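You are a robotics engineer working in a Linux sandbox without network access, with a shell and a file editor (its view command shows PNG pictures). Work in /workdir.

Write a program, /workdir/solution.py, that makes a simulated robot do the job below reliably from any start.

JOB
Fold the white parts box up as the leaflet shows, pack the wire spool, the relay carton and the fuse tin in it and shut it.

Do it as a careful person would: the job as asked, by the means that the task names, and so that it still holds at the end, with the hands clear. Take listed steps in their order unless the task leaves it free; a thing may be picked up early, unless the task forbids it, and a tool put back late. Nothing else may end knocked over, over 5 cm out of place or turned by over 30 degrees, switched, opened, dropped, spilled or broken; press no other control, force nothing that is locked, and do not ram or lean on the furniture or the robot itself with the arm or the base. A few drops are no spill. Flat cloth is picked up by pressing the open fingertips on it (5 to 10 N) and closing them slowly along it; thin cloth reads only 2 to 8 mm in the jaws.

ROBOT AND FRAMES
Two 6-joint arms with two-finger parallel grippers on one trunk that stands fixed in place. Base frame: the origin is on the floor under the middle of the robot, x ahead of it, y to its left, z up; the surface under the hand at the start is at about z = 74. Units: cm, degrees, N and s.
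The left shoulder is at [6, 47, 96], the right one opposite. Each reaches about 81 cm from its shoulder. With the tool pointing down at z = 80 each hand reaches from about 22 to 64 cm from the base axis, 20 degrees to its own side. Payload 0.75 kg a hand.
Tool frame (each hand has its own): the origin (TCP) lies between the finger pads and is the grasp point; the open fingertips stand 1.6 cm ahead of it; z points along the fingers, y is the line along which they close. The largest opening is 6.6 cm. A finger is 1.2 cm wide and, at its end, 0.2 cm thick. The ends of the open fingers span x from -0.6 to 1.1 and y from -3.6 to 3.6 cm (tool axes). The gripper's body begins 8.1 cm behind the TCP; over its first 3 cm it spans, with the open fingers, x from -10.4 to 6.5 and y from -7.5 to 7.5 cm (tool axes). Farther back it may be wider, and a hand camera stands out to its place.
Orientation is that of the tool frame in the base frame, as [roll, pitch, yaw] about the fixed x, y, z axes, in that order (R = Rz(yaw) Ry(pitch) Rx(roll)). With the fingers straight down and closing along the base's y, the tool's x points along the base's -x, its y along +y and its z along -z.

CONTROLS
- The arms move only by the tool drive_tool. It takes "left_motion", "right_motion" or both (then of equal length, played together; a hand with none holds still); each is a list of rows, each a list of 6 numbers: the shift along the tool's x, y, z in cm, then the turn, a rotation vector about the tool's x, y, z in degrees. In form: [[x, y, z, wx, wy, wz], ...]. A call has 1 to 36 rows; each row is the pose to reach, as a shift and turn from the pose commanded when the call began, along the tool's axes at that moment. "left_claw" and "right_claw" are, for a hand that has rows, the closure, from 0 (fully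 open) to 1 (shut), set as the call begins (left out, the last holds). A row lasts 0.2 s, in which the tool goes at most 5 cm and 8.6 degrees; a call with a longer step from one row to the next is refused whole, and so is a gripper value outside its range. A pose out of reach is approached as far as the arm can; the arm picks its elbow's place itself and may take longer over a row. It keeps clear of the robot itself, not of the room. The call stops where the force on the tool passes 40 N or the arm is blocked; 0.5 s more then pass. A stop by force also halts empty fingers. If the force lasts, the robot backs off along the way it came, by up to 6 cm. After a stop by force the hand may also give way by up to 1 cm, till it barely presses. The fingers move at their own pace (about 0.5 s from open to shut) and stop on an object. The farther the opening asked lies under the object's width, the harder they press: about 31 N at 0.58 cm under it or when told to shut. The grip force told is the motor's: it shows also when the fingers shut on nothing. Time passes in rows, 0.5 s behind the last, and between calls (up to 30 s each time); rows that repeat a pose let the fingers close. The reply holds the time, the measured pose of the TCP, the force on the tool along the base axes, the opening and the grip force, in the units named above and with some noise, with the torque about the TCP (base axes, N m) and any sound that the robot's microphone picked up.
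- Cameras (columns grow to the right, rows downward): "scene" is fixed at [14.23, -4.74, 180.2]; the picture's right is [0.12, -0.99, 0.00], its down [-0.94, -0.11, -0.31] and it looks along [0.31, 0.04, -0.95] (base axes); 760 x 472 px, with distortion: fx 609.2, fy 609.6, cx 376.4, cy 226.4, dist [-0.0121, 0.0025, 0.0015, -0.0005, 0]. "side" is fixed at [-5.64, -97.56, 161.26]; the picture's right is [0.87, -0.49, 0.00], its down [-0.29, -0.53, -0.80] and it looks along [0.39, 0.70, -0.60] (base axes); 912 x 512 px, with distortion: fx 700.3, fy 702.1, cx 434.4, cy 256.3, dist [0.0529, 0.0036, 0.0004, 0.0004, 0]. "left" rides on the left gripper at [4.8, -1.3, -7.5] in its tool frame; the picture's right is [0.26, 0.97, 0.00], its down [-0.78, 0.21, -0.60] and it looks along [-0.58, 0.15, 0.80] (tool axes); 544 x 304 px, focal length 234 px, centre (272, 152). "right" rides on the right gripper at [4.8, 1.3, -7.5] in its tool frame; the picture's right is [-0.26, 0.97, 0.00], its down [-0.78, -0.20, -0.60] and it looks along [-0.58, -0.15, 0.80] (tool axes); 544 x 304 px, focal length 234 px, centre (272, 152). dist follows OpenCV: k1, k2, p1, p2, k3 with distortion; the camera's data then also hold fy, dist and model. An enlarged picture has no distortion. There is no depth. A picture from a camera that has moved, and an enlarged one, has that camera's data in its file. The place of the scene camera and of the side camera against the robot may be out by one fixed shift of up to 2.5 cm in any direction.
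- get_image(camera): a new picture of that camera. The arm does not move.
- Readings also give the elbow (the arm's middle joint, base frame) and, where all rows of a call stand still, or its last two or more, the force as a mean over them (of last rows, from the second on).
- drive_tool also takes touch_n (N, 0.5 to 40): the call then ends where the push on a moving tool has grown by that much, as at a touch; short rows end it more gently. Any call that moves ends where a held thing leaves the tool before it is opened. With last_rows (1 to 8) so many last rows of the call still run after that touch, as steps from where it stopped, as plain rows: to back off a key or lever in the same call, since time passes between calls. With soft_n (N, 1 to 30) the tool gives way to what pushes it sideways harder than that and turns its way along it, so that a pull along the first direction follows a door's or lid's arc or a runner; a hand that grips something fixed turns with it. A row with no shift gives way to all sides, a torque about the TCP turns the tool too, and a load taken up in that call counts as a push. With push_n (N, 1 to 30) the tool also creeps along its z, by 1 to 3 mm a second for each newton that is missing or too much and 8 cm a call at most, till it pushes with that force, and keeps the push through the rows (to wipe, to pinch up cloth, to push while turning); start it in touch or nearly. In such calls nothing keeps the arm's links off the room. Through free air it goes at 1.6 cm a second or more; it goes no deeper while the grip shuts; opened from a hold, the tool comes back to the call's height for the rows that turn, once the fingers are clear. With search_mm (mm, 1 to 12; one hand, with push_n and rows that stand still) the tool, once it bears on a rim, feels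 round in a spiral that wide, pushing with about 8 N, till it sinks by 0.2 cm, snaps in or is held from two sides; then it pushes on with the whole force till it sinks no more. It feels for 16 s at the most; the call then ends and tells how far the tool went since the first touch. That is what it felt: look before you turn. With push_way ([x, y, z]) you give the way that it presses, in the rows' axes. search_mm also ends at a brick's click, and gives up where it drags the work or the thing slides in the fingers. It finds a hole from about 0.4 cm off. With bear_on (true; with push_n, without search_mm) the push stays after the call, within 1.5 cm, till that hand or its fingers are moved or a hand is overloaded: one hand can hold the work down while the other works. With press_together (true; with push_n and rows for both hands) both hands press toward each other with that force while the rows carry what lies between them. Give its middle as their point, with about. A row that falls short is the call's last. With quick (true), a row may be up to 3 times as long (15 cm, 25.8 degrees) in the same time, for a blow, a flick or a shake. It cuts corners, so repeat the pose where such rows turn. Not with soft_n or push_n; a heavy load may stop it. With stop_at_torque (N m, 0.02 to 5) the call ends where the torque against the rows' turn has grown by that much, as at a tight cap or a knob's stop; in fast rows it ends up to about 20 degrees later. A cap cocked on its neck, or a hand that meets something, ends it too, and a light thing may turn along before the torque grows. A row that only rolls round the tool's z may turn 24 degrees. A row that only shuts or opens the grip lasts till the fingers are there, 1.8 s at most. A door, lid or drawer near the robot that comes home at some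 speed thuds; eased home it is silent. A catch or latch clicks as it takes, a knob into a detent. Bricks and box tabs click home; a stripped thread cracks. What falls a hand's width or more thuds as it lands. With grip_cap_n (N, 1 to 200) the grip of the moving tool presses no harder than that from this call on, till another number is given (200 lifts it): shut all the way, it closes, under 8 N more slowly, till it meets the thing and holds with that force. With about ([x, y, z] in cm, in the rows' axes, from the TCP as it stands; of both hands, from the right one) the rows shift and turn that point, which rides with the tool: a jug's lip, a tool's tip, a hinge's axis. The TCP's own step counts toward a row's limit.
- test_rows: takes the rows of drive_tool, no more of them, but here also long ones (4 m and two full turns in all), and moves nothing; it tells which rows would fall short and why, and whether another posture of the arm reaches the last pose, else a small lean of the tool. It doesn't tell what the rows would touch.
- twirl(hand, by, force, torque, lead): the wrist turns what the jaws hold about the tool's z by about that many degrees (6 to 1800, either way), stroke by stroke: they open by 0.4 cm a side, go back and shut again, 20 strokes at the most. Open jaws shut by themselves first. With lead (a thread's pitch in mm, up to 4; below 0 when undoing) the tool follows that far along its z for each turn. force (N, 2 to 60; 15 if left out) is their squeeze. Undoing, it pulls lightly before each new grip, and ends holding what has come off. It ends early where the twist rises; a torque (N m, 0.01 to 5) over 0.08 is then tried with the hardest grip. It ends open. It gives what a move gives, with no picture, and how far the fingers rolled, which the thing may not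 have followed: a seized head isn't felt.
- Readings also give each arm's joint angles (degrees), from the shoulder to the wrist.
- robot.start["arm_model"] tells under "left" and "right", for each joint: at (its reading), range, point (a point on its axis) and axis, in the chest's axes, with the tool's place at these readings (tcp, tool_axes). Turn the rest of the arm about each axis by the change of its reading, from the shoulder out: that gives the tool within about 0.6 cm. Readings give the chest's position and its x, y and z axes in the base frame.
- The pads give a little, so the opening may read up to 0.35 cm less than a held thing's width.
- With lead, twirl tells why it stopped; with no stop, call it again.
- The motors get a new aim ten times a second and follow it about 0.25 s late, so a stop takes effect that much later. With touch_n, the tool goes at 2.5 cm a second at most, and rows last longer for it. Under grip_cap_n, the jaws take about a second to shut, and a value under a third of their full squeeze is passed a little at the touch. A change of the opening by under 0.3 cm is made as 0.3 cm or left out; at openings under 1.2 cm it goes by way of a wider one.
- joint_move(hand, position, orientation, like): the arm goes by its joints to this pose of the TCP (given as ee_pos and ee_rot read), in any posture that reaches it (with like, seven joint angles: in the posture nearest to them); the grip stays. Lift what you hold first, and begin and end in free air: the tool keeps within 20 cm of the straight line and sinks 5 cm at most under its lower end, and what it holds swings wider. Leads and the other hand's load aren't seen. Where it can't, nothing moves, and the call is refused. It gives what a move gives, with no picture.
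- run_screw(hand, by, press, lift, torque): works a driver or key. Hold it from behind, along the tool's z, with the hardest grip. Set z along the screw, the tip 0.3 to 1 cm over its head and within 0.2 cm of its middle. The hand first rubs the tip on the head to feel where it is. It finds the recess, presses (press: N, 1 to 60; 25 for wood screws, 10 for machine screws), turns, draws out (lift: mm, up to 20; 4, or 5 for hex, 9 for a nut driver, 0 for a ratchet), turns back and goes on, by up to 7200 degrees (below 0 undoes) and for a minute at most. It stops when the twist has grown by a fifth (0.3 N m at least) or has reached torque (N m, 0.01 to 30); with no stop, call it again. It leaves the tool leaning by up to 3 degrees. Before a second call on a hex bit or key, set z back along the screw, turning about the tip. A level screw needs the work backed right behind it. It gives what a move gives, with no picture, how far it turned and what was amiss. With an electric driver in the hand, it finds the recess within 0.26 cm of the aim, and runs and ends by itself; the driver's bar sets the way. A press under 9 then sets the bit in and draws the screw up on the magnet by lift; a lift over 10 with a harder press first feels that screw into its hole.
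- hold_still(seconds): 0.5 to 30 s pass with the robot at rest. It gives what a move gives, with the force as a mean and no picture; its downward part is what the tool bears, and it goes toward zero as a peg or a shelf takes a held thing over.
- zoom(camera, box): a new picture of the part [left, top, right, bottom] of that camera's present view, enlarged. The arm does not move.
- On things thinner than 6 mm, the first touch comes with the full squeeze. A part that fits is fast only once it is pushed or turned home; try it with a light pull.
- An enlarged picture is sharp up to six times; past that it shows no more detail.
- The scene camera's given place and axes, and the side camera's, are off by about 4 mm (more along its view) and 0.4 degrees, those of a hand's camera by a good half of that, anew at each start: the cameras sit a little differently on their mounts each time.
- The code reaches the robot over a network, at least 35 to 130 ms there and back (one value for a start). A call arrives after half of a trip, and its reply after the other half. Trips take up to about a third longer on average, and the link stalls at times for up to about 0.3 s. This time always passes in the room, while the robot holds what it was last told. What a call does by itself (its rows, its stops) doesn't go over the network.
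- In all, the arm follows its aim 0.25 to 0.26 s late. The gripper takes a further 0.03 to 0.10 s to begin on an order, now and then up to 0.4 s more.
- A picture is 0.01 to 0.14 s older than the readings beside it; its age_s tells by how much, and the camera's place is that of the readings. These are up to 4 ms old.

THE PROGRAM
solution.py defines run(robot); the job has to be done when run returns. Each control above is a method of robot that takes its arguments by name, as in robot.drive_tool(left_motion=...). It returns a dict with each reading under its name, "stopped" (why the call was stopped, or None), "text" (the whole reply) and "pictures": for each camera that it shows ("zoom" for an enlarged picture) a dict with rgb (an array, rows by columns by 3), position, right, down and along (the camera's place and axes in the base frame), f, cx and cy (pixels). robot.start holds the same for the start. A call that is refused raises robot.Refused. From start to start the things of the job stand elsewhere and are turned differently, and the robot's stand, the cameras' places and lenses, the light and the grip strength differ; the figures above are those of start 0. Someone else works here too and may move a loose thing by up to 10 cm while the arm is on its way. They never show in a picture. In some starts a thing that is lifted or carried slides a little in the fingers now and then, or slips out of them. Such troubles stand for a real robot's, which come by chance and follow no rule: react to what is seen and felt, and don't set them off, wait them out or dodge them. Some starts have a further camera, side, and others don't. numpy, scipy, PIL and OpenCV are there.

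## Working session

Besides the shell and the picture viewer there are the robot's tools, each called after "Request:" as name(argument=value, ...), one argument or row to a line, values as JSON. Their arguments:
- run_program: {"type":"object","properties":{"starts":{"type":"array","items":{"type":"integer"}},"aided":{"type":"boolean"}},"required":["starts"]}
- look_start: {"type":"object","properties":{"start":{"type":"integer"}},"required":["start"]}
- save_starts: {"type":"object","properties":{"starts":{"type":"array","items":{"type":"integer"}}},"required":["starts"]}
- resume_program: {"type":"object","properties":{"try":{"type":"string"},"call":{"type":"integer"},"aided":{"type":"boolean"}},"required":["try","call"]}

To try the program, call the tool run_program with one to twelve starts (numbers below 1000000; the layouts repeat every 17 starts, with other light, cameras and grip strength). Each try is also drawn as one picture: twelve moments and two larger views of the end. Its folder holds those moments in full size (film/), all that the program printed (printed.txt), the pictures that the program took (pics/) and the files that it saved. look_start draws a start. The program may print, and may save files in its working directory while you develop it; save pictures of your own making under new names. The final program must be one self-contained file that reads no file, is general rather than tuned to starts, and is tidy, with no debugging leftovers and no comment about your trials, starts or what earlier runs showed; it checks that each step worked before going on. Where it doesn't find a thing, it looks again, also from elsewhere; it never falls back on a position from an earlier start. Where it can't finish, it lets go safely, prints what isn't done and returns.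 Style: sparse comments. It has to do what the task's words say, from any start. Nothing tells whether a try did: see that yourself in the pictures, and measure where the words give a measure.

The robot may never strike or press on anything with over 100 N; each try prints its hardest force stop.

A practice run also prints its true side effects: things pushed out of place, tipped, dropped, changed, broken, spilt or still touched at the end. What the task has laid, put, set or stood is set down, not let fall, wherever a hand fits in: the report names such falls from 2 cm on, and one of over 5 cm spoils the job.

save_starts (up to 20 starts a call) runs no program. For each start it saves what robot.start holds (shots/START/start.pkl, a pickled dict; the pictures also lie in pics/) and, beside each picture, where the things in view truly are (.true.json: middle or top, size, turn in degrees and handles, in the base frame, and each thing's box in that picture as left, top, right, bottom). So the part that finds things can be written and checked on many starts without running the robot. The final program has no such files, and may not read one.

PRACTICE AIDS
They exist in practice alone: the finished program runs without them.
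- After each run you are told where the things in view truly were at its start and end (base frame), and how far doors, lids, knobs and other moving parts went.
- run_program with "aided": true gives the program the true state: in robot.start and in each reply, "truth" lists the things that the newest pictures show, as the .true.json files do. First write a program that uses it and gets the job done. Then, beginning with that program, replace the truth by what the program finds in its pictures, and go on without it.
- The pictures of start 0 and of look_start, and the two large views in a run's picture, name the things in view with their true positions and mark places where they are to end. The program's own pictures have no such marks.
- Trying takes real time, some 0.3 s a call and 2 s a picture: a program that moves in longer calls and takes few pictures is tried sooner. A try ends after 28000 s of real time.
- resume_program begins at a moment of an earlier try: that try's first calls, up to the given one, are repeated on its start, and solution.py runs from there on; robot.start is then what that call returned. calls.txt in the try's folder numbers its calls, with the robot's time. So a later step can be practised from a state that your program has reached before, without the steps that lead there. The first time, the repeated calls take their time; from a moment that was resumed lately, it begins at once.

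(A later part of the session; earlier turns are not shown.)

```bash
cd /workdir; cat src/b_see.py; cat src/z_dev.py
```

```text
# ---------------------------------------------------------------- the box
# Box frame: origin on the table under the middle of the base, y towards the lid, x towards the robot.
# It is left-handed when the lid lies to the left, so that one choreography serves both cases.

CARD = 0.3
BLANK = {  # panel: parent, a point of its hinge, its outline for x > 0 (None: no cut between two corners)
    "base": (None, None, [(8.65, -7.65), None, (8.65, 7.66)]),
    "side": ("base", (8.65, 0), [(8.65, -7.4), None, (14, -7.4), (14, 7.4), None, (8.65, 7.4)]),
    "front ear": ("side", (0, -7.32), [(9, -7.4), (9, -13.35), (12.8, -13.35), (13.8, -11.3), (13.8, -7.4)]),
    "back ear": ("side", (0, 7.32), [(13.8, 7.4), (13.8, 11.3), (12.8, 13.35), (9, 13.35), (9, 7.4)]),
    "front wall": ("base", (0, -7.65), [(8.82, -12.96), (8.82, -7.65)]),
    "wall top": ("front wall", (0, -12.96), [(8.4, -13.64), None, (8.4, -12.96)]),
    "inner wall": ("wall top", (0, -13.64), [(0, -18.85), (2.9, -18.85), (3.05, -19.15), (6.25, -19.15), (6.4, -18.85),
                                             (8.1, -18.85), (8.4, -13.64)]),
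    "back wall": ("base", (0, 7.66), [(8.68, 7.66), (8.68, 12.96)]),
    "lid": ("back wall", (0, 12.96), [(8.3, 12.96), None, (8.3, 27.26)]),
    "wing": ("lid", (8.21, 0), [(8.3, 13.1), None, (8.9, 13.9), (10, 14.5), (11.6, 16.5), (12.7, 18.7), (12.7, 25),
                                (8.3, 26.7)]),
    "flap": ("lid", (0, 27.26), [(7.75, 27.26), (6.6, 31.85), (0, 31.85)]),
}
PAIRED = ("side", "front ear", "back ear", "wing")


def dotted(a, b):
    return a + np.outer(np.arange(0.35, norm(b - a) - 0.3, 0.5), unit(b - a))


class Panel:
    """One stiff piece of the blank; paired ones are named (kind, +1 or -1) for the near and the far one."""

    def __init__(self, kind, x):
        parent, hinge, outline = BLANK[kind]
        self.name = (kind, x) if x else kind
        self.parent = (parent, x) if parent in PAIRED else parent
        corners, points, normals = [], [np.empty((0, 3))], [np.empty((0, 3))]
        for s in [x] if x else (1, -1):
            line = [c and np.array([s * c[0], c[1], CARD / 2]) for c in outline]
            corners += [c for c in line if c is not None]
            for a, b in zip(line, line[1:]):
                if a is not None and b is not None:
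                    points.append(dotted(a, b))
                    normals.append(np.tile(s * np.cross(unit(b - a), Z), (len(points[-1]), 1)))
        self.points, self.normals = np.concatenate(points), np.concatenate(normals)
        self.bounds = ConvexHull(np.array(corners)[:, :2]).equations
        if hinge:
            self.hinge = np.array([hinge[0] * (x or 1), hinge[1], CARD / 2])
            self.out = unit(self.hinge * [1, 1, 0])
            self.axis = np.cross(self.out, Z)
            ends = [(c - self.hinge) @ self.axis for c in corners if (c - self.hinge) @ self.out < 0.2]
            self.crease = dotted(self.hinge + min(ends) * self.axis, self.hinge + max(ends) * self.axis)


PANELS = [Panel(kind, x) for kind in BLANK for x in ((1, -1) if kind in PAIRED else (0,))]


def placed(angles):
    """Where each panel is carried from its flat place."""
    moves = {"base": np.eye(4)}
    for panel in PANELS[1:]:
        moves[panel.name] = moves[panel.parent] @ about(panel.hinge, panel.axis, angles.get(panel.name, 0))
    return moves


def highest(angles):
    moves = placed(angles)
    return max(apply(moves[panel.name], panel.points)[:, 2].max(initial=0) for panel in PANELS)


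def borders(angles, eye):
    """Points on the cut edges and sharp folds seen from eye, each with a step along and a step to the darker side."""
    moves, parts = placed(angles), []
    eyes = {name: apply(inv(M), eye) - Z * CARD / 2 for name, M in moves.items()}
    faces = {name: Z * np.sign(e[2]) * CARD / 2 for name, e in eyes.items()}

    def add(name, points, out, darker):
        parts.append(apply(moves[name], np.stack([points, points + 0.1 * np.cross(Z, out), points + 0.1 * darker], 1)))

    for panel in PANELS:
        name, face = panel.name, faces[panel.name]
        add(name, panel.points + face, panel.normals, panel.normals)
        towards = eyes[name] - panel.points
        strip = ((towards * panel.normals).sum(1) > 0.5 * norm(towards, axis=1)) & (apply(moves[name], panel.points)[:, 2] > 1.2)
        add(name, panel.points[strip] - face, panel.normals[strip], face)
        if angles.get(name, 0) > 45:
            for owner, out in ((panel.parent, panel.out), (name, -panel.out)):
                if abs(moves[owner][2, 2]) > 0.72:
                    add(owner, panel.crease + faces[owner] - out * faces[owner][2], out, out)
    edges = np.concatenate(parts)
    seen = np.ones(len(edges), bool)
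    for panel in PANELS:
        p, e = apply(inv(moves[panel.name]), edges[:, 0]) - Z * CARD / 2, eyes[panel.name]
        crossing = p[:, :2] + (e[:2] - p[:, :2]) * (p[:, 2] / (p[:, 2] - e[2] + 1e-9))[:, None]
        inside = (crossing @ panel.bounds[:, :2].T + panel.bounds[:, 2] < 0.15).all(1)
        seen &= ~(inside & (p[:, 2] * np.sign(e[2]) < -0.2))
    return edges[seen]


def moved(box, x, y, turn):
    return pose(rot(Z, turn) @ box[:3, :3], box[:3, 3] + [x, y, 0])


# ---------------------------------------------------------------- pictures

SLACK = np.array([(x, y, 0) for x in ramp(-0.3, 0.3, 0.1) for y in ramp(-0.3, 0.3, 0.1)])


def camera_of(picture):
    return pose(np.column_stack([picture["right"], picture["down"], picture["along"]]), picture["position"])


def sample(image, at):
    return map_coordinates(image, [at[..., 1], at[..., 0]], order=1, mode="nearest")


class View:
    """A picture with its camera's pose. Card is told from wood and from its own cut edges by its blue."""

    def __init__(self, picture, camera, white=None):
        self.camera, self.white = camera, white
        self.f, self.centre = picture["f"], np.array([picture["cx"], picture["cy"]]) - 0.5
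        rgb = np.ascontiguousarray(picture["rgb"])
        if "dist" in picture:
            K = [np.array([[self.f, 0, self.centre[0]], [0, fy, self.centre[1]], [0, 0, 1]])
                 for fy in (picture.get("fy", self.f), self.f)]
            rgb = cv2.undistort(rgb, K[0], np.array(picture["dist"], float), None, K[1])
        self.rgb = rgb.astype(np.float32)
        smooth = cv2.GaussianBlur(self.rgb, (0, 0), 1)
        bright = smooth.max(2) / np.percentile(smooth.max(2), 95)
        tint = smooth[..., 2] / (smooth[..., 0] + 1)
        grey = tint > 0.95 * np.percentile(tint[bright > 0.9], 80)
        dark = ((bright < 0.27) | (grey & (bright < 0.5))).astype(np.uint8)
        dark = cv2.morphologyEx(dark, cv2.MORPH_OPEN, np.ones((6, 6), np.uint8))
        self.clear = cv2.distanceTransform(np.pad(1 - dark[1:-1, 1:-1], 1), cv2.DIST_L2, 3)
        blue = self.rgb[..., 2] / np.percentile(smooth[..., 2], 95)
        self.sharp = cv2.GaussianBlur(blue, (0, 0), 0.7)
        self.cues = np.sqrt(blue) / 0.15, np.log((self.rgb[..., 2] + 8) / (self.rgb[..., 0] + 8)) / 0.3
        self.slopes = {}

    def project(self, points, camera=None):
        camera = self.camera if camera is None else camera
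        d = (points - camera[:3, 3]) @ camera[:3, :3]
        return self.centre + self.f * d[..., :2] / np.maximum(d[..., 2:], 0.1)

    def card_colour(self, box):
        """The colour of the flat blank's base and lid."""
        at = self.project(apply(box, [(x, y, CARD) for x in range(-7, 8) for y in range(-7, 27)]))
        at = at[sample(self.clear, at) > 3]
        return np.median([sample(self.rgb[..., k], at) for k in range(3)], axis=1)

    def colours(self):
        """The logarithms of red, green and blue, zero on the card."""
        return np.log(np.moveaxis(cv2.GaussianBlur(self.rgb, (0, 0), 0.7) / self.white, -1, 0) + 0.04).astype(np.float32)

    def coloured(self, points):
        """The share of these points that look neither white nor grey."""
        colours = np.array([sample(plane, self.project(points)) for plane in self.colours()])
        return (np.ptp(colours, axis=0) > 0.45).mean()

    def scale(self, point):
        """Pixels to the centimetre."""
        return self.f / norm(point - self.camera[:3, 3])

    def edges(self, box, angles):
        return borders(angles, apply(inv(box), self.camera[:3, 3]))

    def lines(self, box, edges):
        """Where the edge points fall in the picture, and their outward normals there."""
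        at, along, out = self.project(apply(box, edges)).transpose(1, 0, 2)
        normals = (along - at)[:, ::-1] * [1, -1]
        normals *= np.sign(((out - at) * normals).sum(1))[:, None] / (norm(normals, axis=1)[:, None] + 1e-9)
        return at, normals

    def contrast(self, at, normals, blur):
        """How sharply the picture darkens outwards at these places, from -1 to 1; 0 near the robot's dark parts."""
        if blur not in self.slopes:
            self.slopes[blur] = 0
            for cue, weight in zip(self.cues, (0.4, 0.6)):
                slope = np.stack(np.gradient(cv2.GaussianBlur(cue, (0, 0), blur))[::-1], -1) * -2.5 * np.hypot(blur, 0.8)
                self.slopes[blur] += slope * (weight * (self.clear > 1.5 * blur + 1) / np.sqrt(1 + (slope ** 2).sum(-1)))[..., None]
        slope = self.slopes[blur]
        u, v = (np.clip(at[..., k] + 0.5, 0, slope.shape[1 - k] - 1).astype(int) for k in (0, 1))
        s = slope[v, u]
        return s[..., 0] * normals[:, 0] + s[..., 1] * normals[:, 1] - 0.7 * np.abs(s[..., 0] * normals[:, 1] - s[..., 1] * normals[:, 0])

    def search(self, box, angles, reach, turn, step):
        """The best-fitting pose of the box within reach and turn of the given one."""
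        edges = self.edges(box, angles)
        edges = edges[::max(int(step / 0.3), 1)]
        shifts = np.array([[x, y, 0] for x in ramp(-reach, reach, step) for y in ramp(-reach, reach, step)])
        blur = max(round(0.7 * step * self.scale(box[:3, 3]), 1), 0.8)
        best = []
        for angle in ramp(-turn, turn, step * 3.5):
            turned = moved(box, 0, 0, angle)
            at = self.project(apply(turned, edges[:, 0]) + shifts[:, None])
            scores = self.contrast(at, self.lines(turned, edges)[1], blur).sum(1)
            best.append((scores.max(), *shifts[scores.argmax(), :2], angle))
        return moved(box, *max(best)[1:])

    def score(self, box, angles):
        """How well the box with these angles fits, with the camera allowed to be a little off."""
        edges = self.edges(box, angles)
        at = self.project(apply(box, edges[:, 0]) + SLACK[:, None])
        return (self.contrast(at, self.lines(box, edges)[1], 1.3).sum(1) - 40 * (SLACK ** 2).sum(1)).max()

    def steps(self, frame, edges, radius):
        """The edge points, the steepest step within radius pixels of each, and the normals there."""
        at, normals = self.lines(frame, edges)
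        offsets = np.arange(-radius - 1, radius + 1.1, 0.5)
        profile = sample(self.sharp, at[:, None] + normals[:, None] * offsets[:, None])
        drop = profile[:, :-2] - profile[:, 2:]
        k = drop[:, 1:-1].argmax(1) + 1
        a, b, c = (drop[np.arange(len(k)), k + i] for i in (-1, 0, 1))
        found = at + normals * (offsets[k + 1] + 0.25 * (a - c) / np.minimum(a - 2 * b + c, -1e-6))[:, None]
        good = b >= np.maximum(np.maximum(a, c), 0.01)
        return edges[good, 0], found[good], normals[good]

    def match(self, box, edges, radius):
        points, found, normals = self.steps(box, edges, radius)
        good = self.contrast(found, normals, 0.8) > 0.3
        return points[good], found[good], normals[good]

    def misses(self, matches, box, camera=None):
        points, found, normals = matches
        return ((self.project(apply(box, points), camera) - found) * normals).sum(1)

    def support(self, box, edges):
        """The share of the unhidden edge points that show, and their number."""
        count = (sample(self.clear, self.lines(box, edges)[0]) > 2.2).sum()
        return len(self.match(box, edges, 1.5)[0]) / max(count, 1), count

    def refine(self, box, angles, radii=(3, 2)):
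        edges = self.edges(box, angles)
        for radius in radii:
            matches = self.match(box, edges, radius)
            box = moved(box, *fit(lambda v: self.misses(matches, moved(box, *v)), np.zeros(3), np.ones(3), 0.7))
        return box

    def align(self, box, reach):
        """Moves the camera until the flat blank fits; returns the matches."""
        edges = self.edges(box, {})
        for radius in [r for r in (20, 14, 8, 5, 3, 2) if r <= reach]:
            matches = self.match(box, edges, radius)
            by = fit(lambda v: self.misses(matches, box, nudged(self.camera, v)), np.zeros(6), np.full(6, 2.0), radius / 6 + 0.3)
            self.camera = nudged(self.camera, by)
        return self.match(box, edges, 2)


# ---------------------------------------------------------------- development only
import pickle, time, traceback
np.set_printoptions(precision=2, suppress=True, linewidth=200)
DEBUG=True
LOG=open('out.txt','w'); TRUTH={}; TRACE=[]; PICS=[]; LOOKED=[]; JOB=[]; FIX=np.zeros(3); MARKS=[]
def log(*a): print(*a,file=LOG,flush=True)
def mock(): return type(JOB[0].rig.robot).__name__=='Mock'
def plain(v):
    if isinstance(v,dict): return {k:plain(x) for k,x in v.items()}
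    if isinstance(v,(list,tuple)): return [plain(x) for x in v]
    return v.tolist() if isinstance(v,(np.ndarray,np.generic)) else v
def state(job):
    e=job.eyes; S={a.name:dict({k:np.copy(getattr(a,k)) for k in ('command','joints','offset','base','goal','load','aim','way','bias','force','opening')},mount=e.mounts[a],error=e.errors[a].copy()) for a in job.rig.arms}
    S.update(box=job.box,angles=dict(job.angles),things=[t.pose for t in job.things],correction=e.correction,fix=FIX.copy(),lid_left=job.rear.side>0,whole=(e.whole.camera,e.whole.f,e.whole.centre,e.whole.rgb.shape),extra={'whites':dict(e.whites)})
    return S
_call=Rig.call
def _logged(self,control,**k):
    r=_call(self,control,**k); self.n=getattr(self,'n',0)+1; self.time=r.get('time_s') or getattr(self,'time',0)
    for t in r.get('truth') or []: TRUTH[t['name'].replace('white parts box ','')]=dict(t,n=self.n)
    extra=[l for l in r['text'].split('\n') if l.strip() and not l.startswith(('left_','right_','chest ','time_s','left joints','right joints','stops so far'))]
    if extra and control in('drive_tool','hold_still'): print('!!',self.n,str(extra)[:130],end=' | ',file=LOG)
    st=state(JOB[0]); TRACE.append((control,st))
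    for name,p in (r.get('pictures') or {}).items(): PICS.append(dict(n=self.n,cam=k.get('camera',name),zoom=name=='zoom',pic=p,arms=st,truth=dict(TRUTH)))
    return r
Rig.call=_logged
def dump():
    pickle.dump((TRACE,MARKS),open('trace.pkl','wb')); pickle.dump(PICS,open('log.pkl','wb')); pickle.dump(LOOKED,open('looks.pkl','wb'))
def true_name(job,name):
    if isinstance(name,tuple): return ('right ' if (name[1]>0)==(job.rear.side<0) else 'left ')+{'wing':'lid wing'}.get(name[0],name[0])
    return {'flap':'lid flap'}.get(name,name)
def short(name): return ''.join(w[0] for w in name[0].split())+'+-'[name[1]<0] if isinstance(name,tuple) else ''.join(w[0] for w in name.split()) if ' ' in name else name
def true_box(job):
    t=TRUTH['white parts box']; M=pose(rot(Z,t['yaw']),[*t['centre'][:2],TABLE]+FIX); return M@np.diag([-job.rear.side,1,1,1])
def true_angles(job,age=3): return {p.name:TRUTH[k]['now'] for p in PANELS[1:] for k in [true_name(job,p.name)] if k in TRUTH and TRUTH[k]['n']>job.rig.n-age}
SHOWN={}
def show(job,tag,arm=None,cams=None):
    rig=job.rig
    if mock(): return
    s=f"{rig.n} {tag}:"
    for c in cams if cams is not None else [arm.name if arm else 'scene']: rig.call('get_image',camera=c if c!='side' or SIDE else 'scene')
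    if TRUTH and cams!=[]:
        t=TRUTH['white parts box']; s+=(f" tilt {t['tilt']}" if t['tilt']>1 else '')
        for k,v in true_angles(job).items():
            if abs(v-SHOWN.get(k,0))>1.5: s+=f' {short(k)}={v:.0f}'; SHOWN[k]=v
    if arm:
        I=inv(job.box); M=arm.tip()
        s+=f" e{(I[:3,:3]@(M-arm.goal)[:3,3]).round(1)} F{(I[:3,:3]@arm.force).round(0)} op {arm.opening}"
    print(s.replace('  ',' ').replace('  ',' ').replace('. ',' ').replace('.]',']'),end=' | ',file=LOG,flush=True)
def dev_look(job,views,names,box,angles):
    rec=dict(n=job.rig.n,names=names,box=job.box,angles=dict(job.angles),cameras=[v.camera for v in views],found=box,found_angles=angles,fresh=[],true_angles={},true_box=box); LOOKED.append(rec)
    s=f"{job.rig.n}:s{locate.support[0]:.2f}"[:-2]+f"{locate.support[0]:.2f}"[-2:]+('' if locate.support[1]<1 else f'R{locate.support[1]}')
    if TRUTH:
        A=true_angles(job); B=true_box(job); rec.update(true_box=B,true_angles=true_angles(job,9999),fresh=list(A))
        err=9 if box is None else norm(apply(B,ENDS)-apply(box,ENDS),axis=1).max()
        if err>0.35: s+=f" e{err:.1f}"
        if err>0.8: s+=' BADPOSE'
        for n in names if angles else ():
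            s+=f" {short(n)}{angles[n]:.0f}"
            if n in A and abs(A[n]-angles[n])>3: s+=f"({A[n]:.0f})"
            if n in A and abs(A[n]-angles[n])>10 and A[n]!=PREV.get(n): s+='BAD'
    elif box is not None: s+=''.join(f" {short(n)}{angles[n]:.0f}" for n in names)
    print(s.replace('s0.','s'),end=' | ',file=LOG,flush=True); return box,angles
PREV={}
def dev_thing(job,t,before):
    s=f"{job.rig.n}:{t.name[:4]} {t.score:.2f} "+('None' if t.pose is None else f"d{norm((t.pose-before)[:3,3]):.1f}")
    if t.name in TRUTH and t.pose is not None: s+=f" e{norm(t.pose[:2,3]-FIX[:2]-TRUTH[t.name]['centre'][:2]):.1f}"
    print(s,end=' | ',file=LOG,flush=True)
def begin(robot,restore=False):
    global SIDE
    for t in robot.start.get('truth') or []: TRUTH[t['name'].replace('white parts box ','')]=dict(t,n=0)
    if restore:
        robot.start['pictures']={c:robot.get_image(camera=c)['pictures'][c] for c in ('left','right','scene')}
        try: robot.start['pictures']['side']=robot.get_image(camera='side')['pictures']['side']
        except Exception: pass
    SIDE='side' in robot.start['pictures']
    job=Job(robot); JOB.append(job); e=job.eyes; job.rig.n=0
    if restore:
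        S=next(s for s in STATE if max(np.abs(np.array(s[a.name]['joints'])-a.joints).max() for a in job.rig.arms)<1 and norm(np.array(s['whole'][0])-e.whole.camera)<0.1)
        for a in job.rig.arms:
            s={k:np.array(v) for k,v in S[a.name].items()}; e.mounts[a],e.errors[a]=s.pop('mount'),s.pop('error')
            for k in ('command','offset','base','goal','load','aim','way','bias'): setattr(a,k,s[k])
        job.box=np.array(S['box']); job.angles.update(S['angles']); e.correction=np.array(S['correction']); FIX[:]=S['fix']
        job.front,job.rear=job.rig.arms[::-1] if S['lid_left'] else job.rig.arms
        for t,p in zip(job.things,S['things']): t.pose=None if p is None else np.array(p)
        e.whites={c:np.array(S['extra'].get('whites',{}).get(c,[235,230,218])) for c in ('left','right','scene')}
    return job
def stages(job,first=0,last=99):
    try:
        for k,(what,step) in list(enumerate(job.steps()))[first:last]:
            MARKS.append((k,job.rig.n)); print(f"\n[{k} {what} n{job.rig.n} t{getattr(job.rig,'time',0):.0f}] ",end='',file=LOG); job.attempt(step)
            if k==0 and TRUTH: FIX[:]=(job.box-true_box(job))[:3,3]
        log('\nDONE',job.rig.n,job.rig.time)
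        if not mock():
            job.eyes.scene(apply(job.box,[0,0,3]),30)
            if SIDE:
                p=job.rig.robot.start['pictures']['side']; u,v=View(p,camera_of(p)).project(apply(job.box,[0,0,3])); job.rig.call('zoom',camera='side',box=[int(u-100),int(v-60),int(u+100),int(v+60)])
    except Failed as e: log('FAILED',e); print(e)
    except Exception: log(traceback.format_exc()); traceback.print_exc()
    finally: dump()
```

```bash
cd /workdir; cat src/b_tune.py; cat src/b_things.py; cat dev/mk dev/final; cat dev/w25.py dev/w26.py
```

```text
# ---------------------------------------------------------------- calibration

LOOKS = np.array([(1, 0, 133, 75, 44, 111), (46, -11, 131, 64, 36, 78), (51, 48, 44, 21, 95, 46), (72, 52, 48, -19, 103, 60),
                  (62, 5, 127, -44, 48, -42), (73, 26, 88, -57, 57, -110), (4, 20, 116, 54, 75, -95)], float)
FINGER = np.array([(1.4, 4.41, -2.5), (0.92, 3.31, -0.08), (-0.07, 3.28, -0.14), (-1.08, 3.56, -3.0)])
# How far off each arm may be: its six joints, then the seats of its base and of its camera (three shifts, three turns).
DOUBT = np.array([1, 1, 1, 3, 3, 3, 0.5, 0.5, 0.1, 0.15, 0.4, 0.01, 0.25, 0.25, 0.45, 0.22, 0.22, 0.22])


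def finger_edges():
    """The outlines of the open fingertips, as seen by the hand's camera."""
    edges = []
    for side in (1, -1):
        corners = FINGER * [1, side, 1]
        inside = corners.mean(0) + [0, 0.3 * side, -1]
        for a, b in zip(corners, corners[1:]):
            for point in a + np.outer(np.linspace(0.15, 0.85, 6), b - a):
                edges.append([point, point + 0.1 * unit(b - a), point + 0.05 * (inside - point)])
    return np.array(edges)


def locate(views, box, angles, names):
    """The box's pose in the first view and the named hinges' angles in all of them, starting from what is expected.

    Returns the share of the edges that show, the pose and the angles."""
    scene, best = views[0], (0, None, None)
    for reach, turn, step, enough in ((0.8, 3, 0.2, 0.6), (4, 20, 0.4, 0.48), (12, 45, 0.8, 0)):
        found, bent = scene.search(box, angles, reach, turn, step), dict(angles)
        found = scene.refine(scene.search(found, angles, step, 4 * step, 0.2), angles)
        for name in names:
            values = ramp(-15, 97, 1) if name in ("back wall", "lid") else ramp(-35 if name[0].endswith("ear") else -15, 115, 2.5)
            trials = [{**bent, name: a} for a in values]
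            if name == "lid" and "back wall" in names:  # the lid's end may also stay where it is
                trials += [{**bent, "lid": a, "back wall": bent["back wall"] - 0.73 * (a - bent["lid"])} for a in values if a > 6]
            bent = max(trials, key=lambda t: sum(view.score(found, t) for view in views) - min(0.2 * abs(t[name] - angles[name]), 6))
        found = scene.refine(found, bent)
        support = scene.support(found, scene.edges(found, bent))[0]
        if support > max(best[0], 0.3 if norm(found - box) < 0.8 else 0.4):
            best = support, found, bent
        if best[0] > enough:
            break
    if DEBUG: locate.support = best[0], reach
    return best


class Eyes:
    def __init__(self, rig):
        self.rig = rig
        pictures = rig.robot.start["pictures"]
        self.mounts = {arm: inv(arm.read @ TIP) @ camera_of(pictures[arm.name]) for arm in rig.arms}
        self.errors = {arm: np.zeros(6) for arm in rig.arms}
        self.whole = View(pictures["scene"], camera_of(pictures["scene"]))
        self.correction = np.eye(4)
        self.whites = {}

    def camera(self, arm, joints):
        return arm.fk(joints + arm.offset) @ nudged(self.mounts[arm], self.errors[arm])

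    def hand(self, arm):
        self.rig.call("hold_still", seconds=0.5)
        picture = self.rig.call("get_image", camera=arm.name)["pictures"][arm.name]
        joints = arm.ik(arm.base @ camera_of(picture) @ inv(self.mounts[arm]), arm.joints)
        joints = arm.joints if joints is None else joints
        view = View(picture, self.camera(arm, joints), self.whites.get(arm.name))
        view.arm, view.joints = arm, joints
        return view

    def scene(self, middle=None, size=None):
        """The scene camera's picture, or its enlarged part round a point."""
        if middle is None:
            picture = self.rig.call("get_image", camera="scene")["pictures"]["scene"]
        else:
            at = self.whole.project(middle, self.correction @ self.whole.camera)
            frame = np.array(self.whole.rgb.shape[1::-1])
            half = np.minimum(self.whole.scale(middle) * size / 2, frame / 2)
            at = np.clip(at, half, frame - half)
            picture = self.rig.call("zoom", camera="scene", box=np.r_[at - half, at + half].astype(int).tolist())["pictures"]["zoom"]
        return View(picture, self.correction @ camera_of(picture), self.whites.get("scene"))

    def find_blank(self):
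        view = self.scene()
        box = view.search(shift(42, 0, TABLE), {}, 24, 180, 1.2)
        box = view.refine(view.search(box, {}, 1.5, 5, 0.3), {})
        return box if view.support(box, view.edges(box, {}))[0] > 0.5 else None

    def adjust(self, values):
        for arm, own in zip(self.rig.arms, values.reshape(2, -1)):
            seat = shift(*arm.shoulder)
            arm.offset, arm.base, self.errors[arm] = own[:6], nudged(seat, own[6:12]) @ inv(seat), own[12:]

    def calibrate(self, seen, views):
        """Fits the arms' errors to hand views of the flat blank and of the fingertips; returns the blank's pose."""
        fingers, values = finger_edges(), np.zeros(3 + 2 * len(DOUBT))

        def misses(values):
            self.adjust(values[3:])
            box = moved(seen, *values[:3])
            return np.concatenate([view.misses(matches, box, self.camera(view.arm, view.joints)) for view, matches in blanks] +
                                  [view.misses(matches, np.eye(4), nudged(self.mounts[view.arm], self.errors[view.arm]))
                                   for view, matches in tips])

        for radius in (20, 10, 5, 2):
            box, blanks, tips = moved(seen, *values[:3]), [], []
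            for view in views:
                view.camera = nudged(self.mounts[view.arm], self.errors[view.arm])
                tips.append((view, view.steps(np.eye(4), fingers, radius)))
                view.camera = self.camera(view.arm, view.joints)
                if radius == 20:
                    view.camera = box @ inv(view.search(box, {}, 7, 8, 0.8)) @ view.camera
                matches = view.align(box, radius)
                if len(matches[0]) > 50 and view.support(box, view.edges(box, {}))[0] > 0.6:
                    blanks.append((view, matches))
            if min(sum(view.arm is arm for view, _ in blanks) for arm in self.rig.arms) < (2 if radius > 2 else 5):
                return None
            values = fit(misses, values, np.r_[5, 5, 5, DOUBT, DOUBT] / 3, radius / 6 + 0.6)
        miss = np.abs(misses(values)).mean()
        if DEBUG: print(len(blanks), round(miss, 2), end=' ', file=LOG)
        for arm in self.rig.arms:
            arm.recalibrated()
            self.whites[arm.name] = np.median([view.card_colour(box) for view, _ in blanks if view.arm is arm], axis=0)
        return moved(seen, *values[:3]) if miss < 0.6 else None

    def settle_scene(self, box, seen):
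        """Corrects the scene camera, which showed the blank at seen, by the blank's true pose."""
        self.correction = box @ inv(seen) @ self.correction
        view = self.scene(apply(box, [0, 6, 0]), 60)
        before = view.camera
        view.align(box, 8)
        self.correction = view.camera @ inv(before) @ self.correction
        self.whites["scene"] = view.card_colour(box)


# ---------------------------------------------------------------- the things to pack

def lattice(xs, ys, z):
    return np.stack(np.meshgrid(xs, ys, [z], indexing="ij"), -1)[:, :, 0]


class Thing:
    """size is length, width and height; berth is its place from the box's middle, along the base axes.

    On wood the thing is known by a patch (length, width, height) of a certain tint, on card by its hue,
    given as the least excess of red over green and of green over blue."""

    def __init__(self, name, size, patches, tints, hue, berth):
        self.name, self.size, self.patches, self.tints, self.hue, self.berth = name, size, patches, tints, hue, berth
        self.round = size[0] == size[1]
        self.pose = self.seat = None

    def tint(self, view, middle):
        """Redness for the spool, else blueness, which also tells the carton's label from wood; and its brightness."""
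        r, g, b = view.colours()
        if self.name == "relay carton":
            return np.dstack([np.minimum(b - r, 0.6), g])
        if self.round:
            label = np.ones((int(2.6 * view.scale(middle)) | 1,) * 2, np.uint8)
            return np.dstack([1.7 * cv2.morphologyEx(np.clip(r + b - 2 * g, -0.1, 0.6), cv2.MORPH_CLOSE, label), 0 * g])
        return np.dstack([np.minimum(b - r - np.float32(0.2) * (view.clear < 1), 0.6), 0 * g])

    def find(self, view, middle, reach, step, avoid):
        """The pose within reach of middle where the patch stands out best from all four sides, with its score."""
        tint = self.tint(view, middle)
        offsets = np.arange(-reach - 4, reach + 4, step)
        grid = lattice(offsets, offsets, 0)

        def mean(image, long, wide):
            return cv2.blur(image, (int(wide / step) | 1, int(long / step) | 1))

        best = (0, None)
        for angle in range(0, 90 if self.round else 180, 5):
            frame = pose(rot(Z, angle), [*middle[:2], TABLE])
            points = apply(frame, grid)
            allowed = (norm(grid, axis=-1) < reach) & (np.abs(points[..., :2] - [46, 0]) < [27, 57]).all(-1)
            for place in avoid:
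                allowed &= norm(points[..., :2] - place[:2], axis=-1) > 3.2
            for length, width, height in self.patches:
                at = view.project(points + height * Z).astype(np.float32)
                image = cv2.remap(tint, at, None, cv2.INTER_LINEAR, borderValue=(9, 0))
                inner, bright = cv2.split(mean(image, length - 0.3, width - 0.3))
                rims = mean(image[..., 0], 0.4, width * 0.7), mean(image[..., 0], length * 0.7, 0.4)
                steps = inner - [np.roll(rims[axis], side * round((half + 0.2) / step), axis)
                                 for axis, half in enumerate((length / 2, width / 2)) for side in (1, -1)]
                score = np.minimum(steps.min(0) + 0.5 * steps.mean(0), 3 * steps.min(0))
                score *= allowed & (bright > mean(image[..., 1], 8, 7) - 0.05) & (inner > self.tints[0]) & (inner < self.tints[1])
                if score.max() > best[0]:
                    best = score.max(), frame @ shift(*grid.reshape(-1, 3)[score.argmax()])
        return best

    def trim(self, view, rough):
        """The pose near a rough one at which the patches' outlines lie on sharp edges."""
        grid = lattice(ramp(-6, 6, 0.1), ramp(-6, 6, 0.1), 0)
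        colours, fits = np.dstack(view.colours()), []
        for angle in range(0, 180, 2):
            frame = moved(rough, 0, 0, angle)
            at = view.project(apply(frame, grid + [0, 0, self.size[2]])).astype(np.float32)
            slopes = norm(np.gradient(cv2.remap(colours, at, None, cv2.INTER_LINEAR), axis=(0, 1)), axis=-1)
            facing = (slopes - slopes[::-1]) / (slopes.sum(0) + 0.06)
            score = sum(np.roll(cv2.blur(facing[axis], window), side * round(5 * half), axis)
                        for length, width, _ in self.patches for side in (1, -1)
                        for axis, half, window in ((0, length, (int(8 * width) | 1, 1)), (1, width, (1, int(8 * length) | 1))))
            score *= norm(grid, axis=-1) < 2.6
            fits.append((score.max(), frame @ shift(*grid.reshape(-1, 3)[score.argmax()])))
        return max(fits, key=lambda fit: fit[0])[1]

    def blot(self, view, box):
        """The pose of a blot of the thing's hue and size on the box's floor or open lid, or None."""
        points = apply(box, lattice(ramp(-8, 8, 0.1), ramp(-6.6, 27, 0.1), CARD + self.size[2]))
        r, g, b = (sample(plane, view.project(points)) for plane in view.colours())
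        colour = (r - g + 1j * (g - b)) / complex(*self.hue)
        own = (colour.real > 1) & (np.abs(np.angle(colour, deg=True)) < 28) & (np.maximum(r, b) > -1.5)
        own = cv2.morphologyEx(own.astype(np.uint8), cv2.MORPH_OPEN, np.ones((3, 3), np.uint8))
        count, labels = cv2.connectedComponents(cv2.morphologyEx(own, cv2.MORPH_CLOSE, np.ones((7, 7), np.uint8)))
        for k in range(1, count):
            middle, sides, angle = cv2.minAreaRect(points[labels == k][:, :2].astype(np.float32))
            if np.abs(np.sort(sides)[::-1] - self.size[:2]).max() < 1.3:
                return pose(rot(Z, angle + 90 * (sides[1] > sides[0])), [*middle, TABLE + CARD])
        return None

    def shows(self, view, place):
        """Whether colour shows where the thing would lie at that place on the white card."""
        points = lattice(ramp(-0.5, 0.5, 0.05), ramp(-0.5, 0.5, 0.05), 1) * self.size
        return view.coloured(apply(place, points)) > 0.05


def things():
    return [Thing("wire spool", (4.8, 4.8, 1.8), [(4.8, 4.8, 1.2)], (0.3, 2), (0.45, 0), (0, -3.1)),
            Thing("relay carton", (5.6, 4.0, 1.9), [(4.6, 3.1, 1.9), (5.6, 4.0, 1.9)], (-0.5, 0.15), (0.3, 0.55), (3.2, 2.6)),
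            Thing("fuse tin", (6.1, 3.7, 1.7), [(6.1, 3.7, 1.3)], (0.05, 2), (-0.3, -0.25), (-3.3, 2.5))]
#!/bin/bash
# mk [first last]: builds the dev solution; with first > 0 the saved state is restored
cd /workdir; cat src/[a-d]_*.py src/y_state.py src/z_dev.py > solution.py
echo "def run(robot): stages(begin(robot,${1:-0}>0),${1:-0},${2:-99})" >> solution.py; python3 -m py_compile solution.py
#!/bin/bash
# builds the tidy solution
cd /workdir; cat src/[a-d]_*.py | grep -v '^ *if DEBUG:' > solution.py; python3 -m py_compile solution.py
python3 - <<'P'
import ast,re
s=open('/workdir/solution.py').read(); t=ast.parse(s)
names=[n.name for n in ast.walk(t) if isinstance(n,(ast.FunctionDef,ast.ClassDef))]
names+=[x.id for n in t.body if isinstance(n,ast.Assign) for tg in n.targets for x in ast.walk(tg) if isinstance(x,ast.Name)]
names+=[a.asname or a.name for n in t.body if isinstance(n,(ast.Import,ast.ImportFrom)) for a in n.names]
print('unused:',[n for n in set(names) if len(re.findall(r'\b'+n+r'\b',s))<2])
attrs={n.attr for n in ast.walk(t) if isinstance(n,ast.Attribute) and isinstance(n.ctx,ast.Store)}-{n.attr for n in ast.walk(t) if isinstance(n,ast.Attribute) and isinstance(n.ctx,ast.Load)}
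print('write-only attrs:',attrs)
for f in ast.walk(t):
    if isinstance(f,ast.FunctionDef):
        st={n.id for n in ast.walk(f) if isinstance(n,ast.Name) and isinstance(n.ctx,ast.Store)}|{a.arg for a in f.args.args}
        ld={n.id for n in ast.walk(f) if isinstance(n,ast.Name) and isinstance(n.ctx,ast.Load)}
        if st-ld-{'_','self'}: print(f.name,st-ld-{'_','self'})
print(len(s.splitlines()),'lines; longest',max(map(len,s.splitlines())), 'DEBUG' in s)
P
"""collects looks with a large pose error, and a sample of good ones"""
from L import *
exec(open('/workdir/src/c_fold.py').read())
def err(b,T): return 9 if b is None else norm(apply(b,ENDS)-apply(T,ENDS),axis=1).max()
bad=[];good=[];tot=0; rng=np.random.default_rng(0)
for d in sorted(sum((glob.glob(f'/workdir/runs/{r}*') for r in ('060','062','063','065')),[])):
    run=d.split('/')[-1]; s=''
    for l in looks(run):
        tot+=1; e=err(l['found'],l['true_box'])
        for p in l['pics']: p.pop('truth',0)
        if e>0.45: bad.append(l); s+=f" {l['n']}:{e:.1f}/{err(l['box'],l['true_box']):.1f}"
        elif rng.random()<0.06: good.append(l)
    if s: print(run,s)
print(tot,len(bad),len(good)); pickle.dump((bad,good),open('/tmp/hard.pkl','wb'))
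from L import *
bad,good=pickle.load(open('/tmp/hard.pkl','rb')); ims=[];lab=[]
for a in sys.argv[1:]:
    r,n=a.split(':'); l=[l for l in bad+good if l['run'].endswith(r) and l['n']==int(n)][0]
    v=views_of(l)[0]; A=l['found_angles']; T=v.refine(l['true_box'],A)
    c=v.project(apply(T,[0,5,2])).astype(int)
    for B in (l['found'],T):
        im=cv2.resize(v.rgb[...,::-1].astype(np.uint8),None,fx=2,fy=2,interpolation=cv2.INTER_CUBIC)
        at,nn=v.lines(B,v.edges(B,A)); k=v.contrast(at,nn,1.0)
        for p,q in zip(at,k): cv2.circle(im,tuple(((p+0.5)*16-4).astype(int)),14,(0,200,0) if q>0.3 else (0,0,255) if q<-0.15 else (255,128,0),-1,cv2.LINE_AA,3)
        ims.append(im[max(2*c[1]-330,0):2*c[1]+330,max(2*c[0]-500,0):2*c[0]+500]); lab.append(f"{a} s{v.support(B,v.edges(B,A))[0]:.2f} sum {k.sum():.0f}")
mont(ims,2,900,labels=lab)
```

```bash
cd /workdir; for s in 80 82; do echo "### $s"; sed -n '/\[9 /,/\[15 /p' runs/065_start$s/out.txt | cut -c1-1500; done
```

```text
### 80
[9 back wall up n324 t681] 329:s69 flap0 | 339:s67 flap5 | 349:s67 flap20 | 359:s69 flap35 | 364 back up: s+=90 wt=86 iw=93 lid=14 flap=36 e[-0.3 -0.1 0.5] F[1 2 2] op 3.15 | 369:s69 bw42 lid1 flap35 | 
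[10 wings in n369 t780] !! 374 ['stopped in row 34 (left hand): the held thing left the tool; the commanded pose is now the measured one'] | RETRY 376 the wing is not in the fingers
386:s61R4 bw27 lid1(-2) w+20(0)BAD w-48 flap35(28) | 392:s64 | 406:s69 bw28 lid1 w-85 | 
[11 wings in n406 t897] 418:s72 bw30 lid1 w+88 | 
[12 flap in n418 t940] 419:s71 flap0 | 430:s71 bw0 flap68 | 
[13 wings creased n430 t979] 438:s65 w-105(101) | 
[14 wings creased n438 t1011] 446:s67 w+98(101) | 
[15 wire spool packed n446 t1043] 451:s69 e0.4 | 454:wire 1.34 d0.3 e0.1 | 458 grasped: e[ 0 -0.2 -0.1] F[-0 0 4] op 4.71 | 460 set down: e[ 0.5 -0.1 -0 ] F[-0 0 3] op 4.71 | 468:s69 e0.4 | 
### 82
[9 back wall up n319 t717] 324:s64 flap0 | !! 329 ['stopped in row 1 (right hand): the force on the tool passed its limit at 42 N (the readings are from after the stop); the comman | RETRY 329 the move was stopped: stopped in row 1 (right hand): the force on the tool passed its limit at 42 N (the readings are from after the stop); the commanded pose is now the measured one
340:s56R4 bw-3 lid7(0) w+0 w--2 flap0(14)BAD | 348:s63 flap2(14)BAD | 358:s65 flap8(24)BAD | 368:s64 flap5(38)BAD | 378:s65 flap45(42) | 383 back up: tilt 2 iw=92 lid=12 flap=42 e[-0.3 -0 0.1] F[2 2 1] op 2.98 | 388:s58R4 bw47 lid-7(0) flap75(42)BAD | 
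[10 wings in n388 t872] !! 393 ['stopped in row 31 (right hand): the held thing left the tool; the commanded pose is now the measured one'] | RETRY 395 the wing is not in the fingers
405:s50R4 e0.7 bw45 lid-7(-2) w+0 w-42(33) | 411:s30R12 e0.7 | 425:s49R12 e0.6 bw39 lid-8 w-80(85) | RETRY 425 the box moved under the hand
435:s41R12 e0.7 bw45 lid-5(19)BAD w+0 flap32(-4)BAD | 441:s00R12 e9.0 BADPOSE | RETRY 441 the box was lost from view
449:s53R12 e0.4 bw46(32)BAD lid-4(19)BAD w+15(1)BAD flap15(-4)BAD | 463:s58R4 bw45 lid-2 w-85 | 
[11 wings in n463 t1132] 474:s66 bw42 lid-1 w+88 | 
[12 flap in n474 t1181] 475:s66 flap0(4) | 485:s50R4 e0.8 BADPOSE bw0 flap70(65) | 
[13 wings creased n485 t1219] 493:s49R4 e0.8 w-98 | 
[14 wings creased n493 t1253] 501:s45R12 w+98 | 
[15 wire spool packed n501 t1289] 506:s43R12 e0.7 | 509:wire 1.24 d0.2 e0.1 | 513 grasped: e[ 0.2 0.2 -0.2] F[-1 -0 3] op 4.72 | 515 set down: e[ 0.3 0 -0.1] F[ 3 -6 5] op 4.72 | 523:s47R12 e0.8 | 
```

```bash
cd /workdir; cat dev/L.py; ls dev; nproc; cat dev/mockall; cat dev/ends; sed -n 1,60p dev/w24.py
```

```text
"""offline access to recorded looks"""
import pickle,glob,sys,time,os
DEBUG=False
for f in ('a_core','b_see','b_things','b_tune'): exec(open(f'/workdir/src/{f}.py').read())
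sys.path.insert(0,'/workdir/dev'); from mont import mont,gam
np.set_printoptions(precision=2,suppress=True,linewidth=200)
def short(name): return ''.join(w[0] for w in name[0].split())+'+-'[name[1]<0] if isinstance(name,tuple) else ''.join(w[0] for w in name.split()) if ' ' in name else name
def looks(run):
    d=glob.glob(f'/workdir/runs/{run}*')[0]; P=pickle.load(open(d+'/log.pkl','rb')); out=pickle.load(open(d+'/looks.pkl','rb'))
    for l in out:
        k=len(l['cameras']); l['pics']=[p for p in P if p['n'] in (l['n'],l['n']-2)[:k]]; l['run']=d.split('/')[-1]
        l['truth']={**l['angles'],**{k:v for k,v in l['true_angles'].items() if k in l['fresh']}}
    return out
def views_of(l): return [View(p['pic'],c) for p,c in zip(l['pics'],l['cameras'])]
def draw(view,models,s=2,g=0.8):
    im=cv2.resize(gam(view.rgb[...,::-1],g),None,fx=s,fy=s,interpolation=cv2.INTER_CUBIC)
    for (box,angles),c in zip(models,((0,255,0),(255,0,255),(255,255,0))):
        for p in view.lines(box,view.edges(box,angles))[0]:
            if np.abs(p).max()<5000: cv2.circle(im,tuple(((p+0.5)*s*8-4).astype(int)),10,c,-1,cv2.LINE_AA,3)
    return im
L.py
V.py
at
c_fold_old.py
cal4.pkl
e1.py
e10.py
e11.py
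e12.py
e2.py
e3.py
e4.py
e5.py
e6.py
e7.py
e8.py
e9.py
ends
final
flat.py
geo.py
kin.py
lib0.py
lib1.py
m
mk
mk.sh
mock.py
mock_more.py
mockall
mont.py
o
reach.py
rect.py
sd.py
t.py
tp.py
tr.py
v1.py
v10.py
v11.py
v12.py
v2.py
v3.py
v4.py
v5.py
v6.py
v7.py
v8.py
v9.py
w1.py
w10.py
w11.py
w12.py
w13.py
w14.py
w15.py
w16.py
w17.py
w18.py
w19.py
w2.py
w20.py
w21.py
w22.py
w23.py
w24.py
w25.py
w26.py
w3.py
w4.py
w5.py
w6.py
w7.py
w8.py
w9.py
x1.py
x2.py
x3.py
x4.py
x5.py
x6.py
x7.py
x8.py
x9.py
z_dev_old.py
2
#!/bin/bash
cd /workdir; python3 dev/mock.py 0 1 2 3 4 5 6 7 8 > /tmp/a.txt 2>&1 &  python3 dev/mock.py 9 10 11 12 13 14 15 16 > /tmp/b.txt 2>&1; wait; cat /tmp/a.txt /tmp/b.txt | cut -c1-260 | uniq | head -40
#!/usr/bin/env python3
"""ends RUN: the packed tray and the shut box of each start"""
import sys,glob,cv2
sys.path.insert(0,'/workdir/dev'); from mont import mont
ims=[];lab=[]
for d in sorted(sum((glob.glob(f'/workdir/runs/{r}*') for r in sys.argv[1:]),[])):
    z=sorted(glob.glob(d+'/pics/*_zoom.png'),key=lambda f:int(f.split('/')[-1].split('_')[0]))
    for f,c in ((z[-5],0.2),(z[-1],0)):
        i=cv2.imread(f); h,w=i.shape[:2]; ims.append(i[int(h*c/2):h-int(h*c/2),int(w*c):w-int(w*c)]); lab.append(d.split('_')[-1][5:]+' '+f.split('/')[-1][:3])
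mont(ims,6,300,labels=lab)
from L import *
import json
exec(open('/workdir/src/c_fold.py').read())
L=[l for l in looks('065_start78') if l['n']==170][0]; S=L['pics'][0]['arms']
def pic(n):
    f=glob.glob(f'/workdir/runs/064_start78/pics/{n}_*.png')[0]; p={k:np.array(v) if isinstance(v,list) else v for k,v in json.load(open(f[:-3]+'json')).items()}; p['rgb']=cv2.imread(f)[...,::-1]; return p
a=Arm.__new__(Arm); a.name='left'; a.side=1; a.sign=np.array([-1,1,1,-1,1,-1]); a.shoulder=np.array([6,47.,96]); a.__dict__.update(S['left'])
def hv(n):
    p=pic(n); q=a.ik(a.base@camera_of(p)@inv(a.mount),a.joints); return View(p,a.fk(q+a.offset)@nudged(a.mount,a.error))
ims=[]; box=L['found']; A=dict(L['angles']); name=('side',1)
for s,h in ((183,185),(194,196),(205,207),(227,229),(262,280)):
    p=pic(s); vs=[View(p,S['correction']@camera_of(p)),hv(h)]
    A[name]=10
    sup,box,B=locate(vs,box,A,[name]); print(s,round(sup,2),box[:2,3],B[name])
    for v in vs:
        sc=np.array([v.score(box,{**A,name:t}) for t in range(-10,56,5)]); print('   ',(sc-sc[2]).round(0))
    if s in(205,227): ims+=[draw(v,[(box,B),(box,{**A,name:35})],1 if v is vs[0] else 2) for v in vs]
mont(ims,2,900)
```

```bash
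cd /workdir/dev; python3 w26.py 82:523 81:324; ls -la ../v/m.png
```

```text
-rw-r--r-- 1 agent agent 2178839 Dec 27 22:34 ../v/m.png
```

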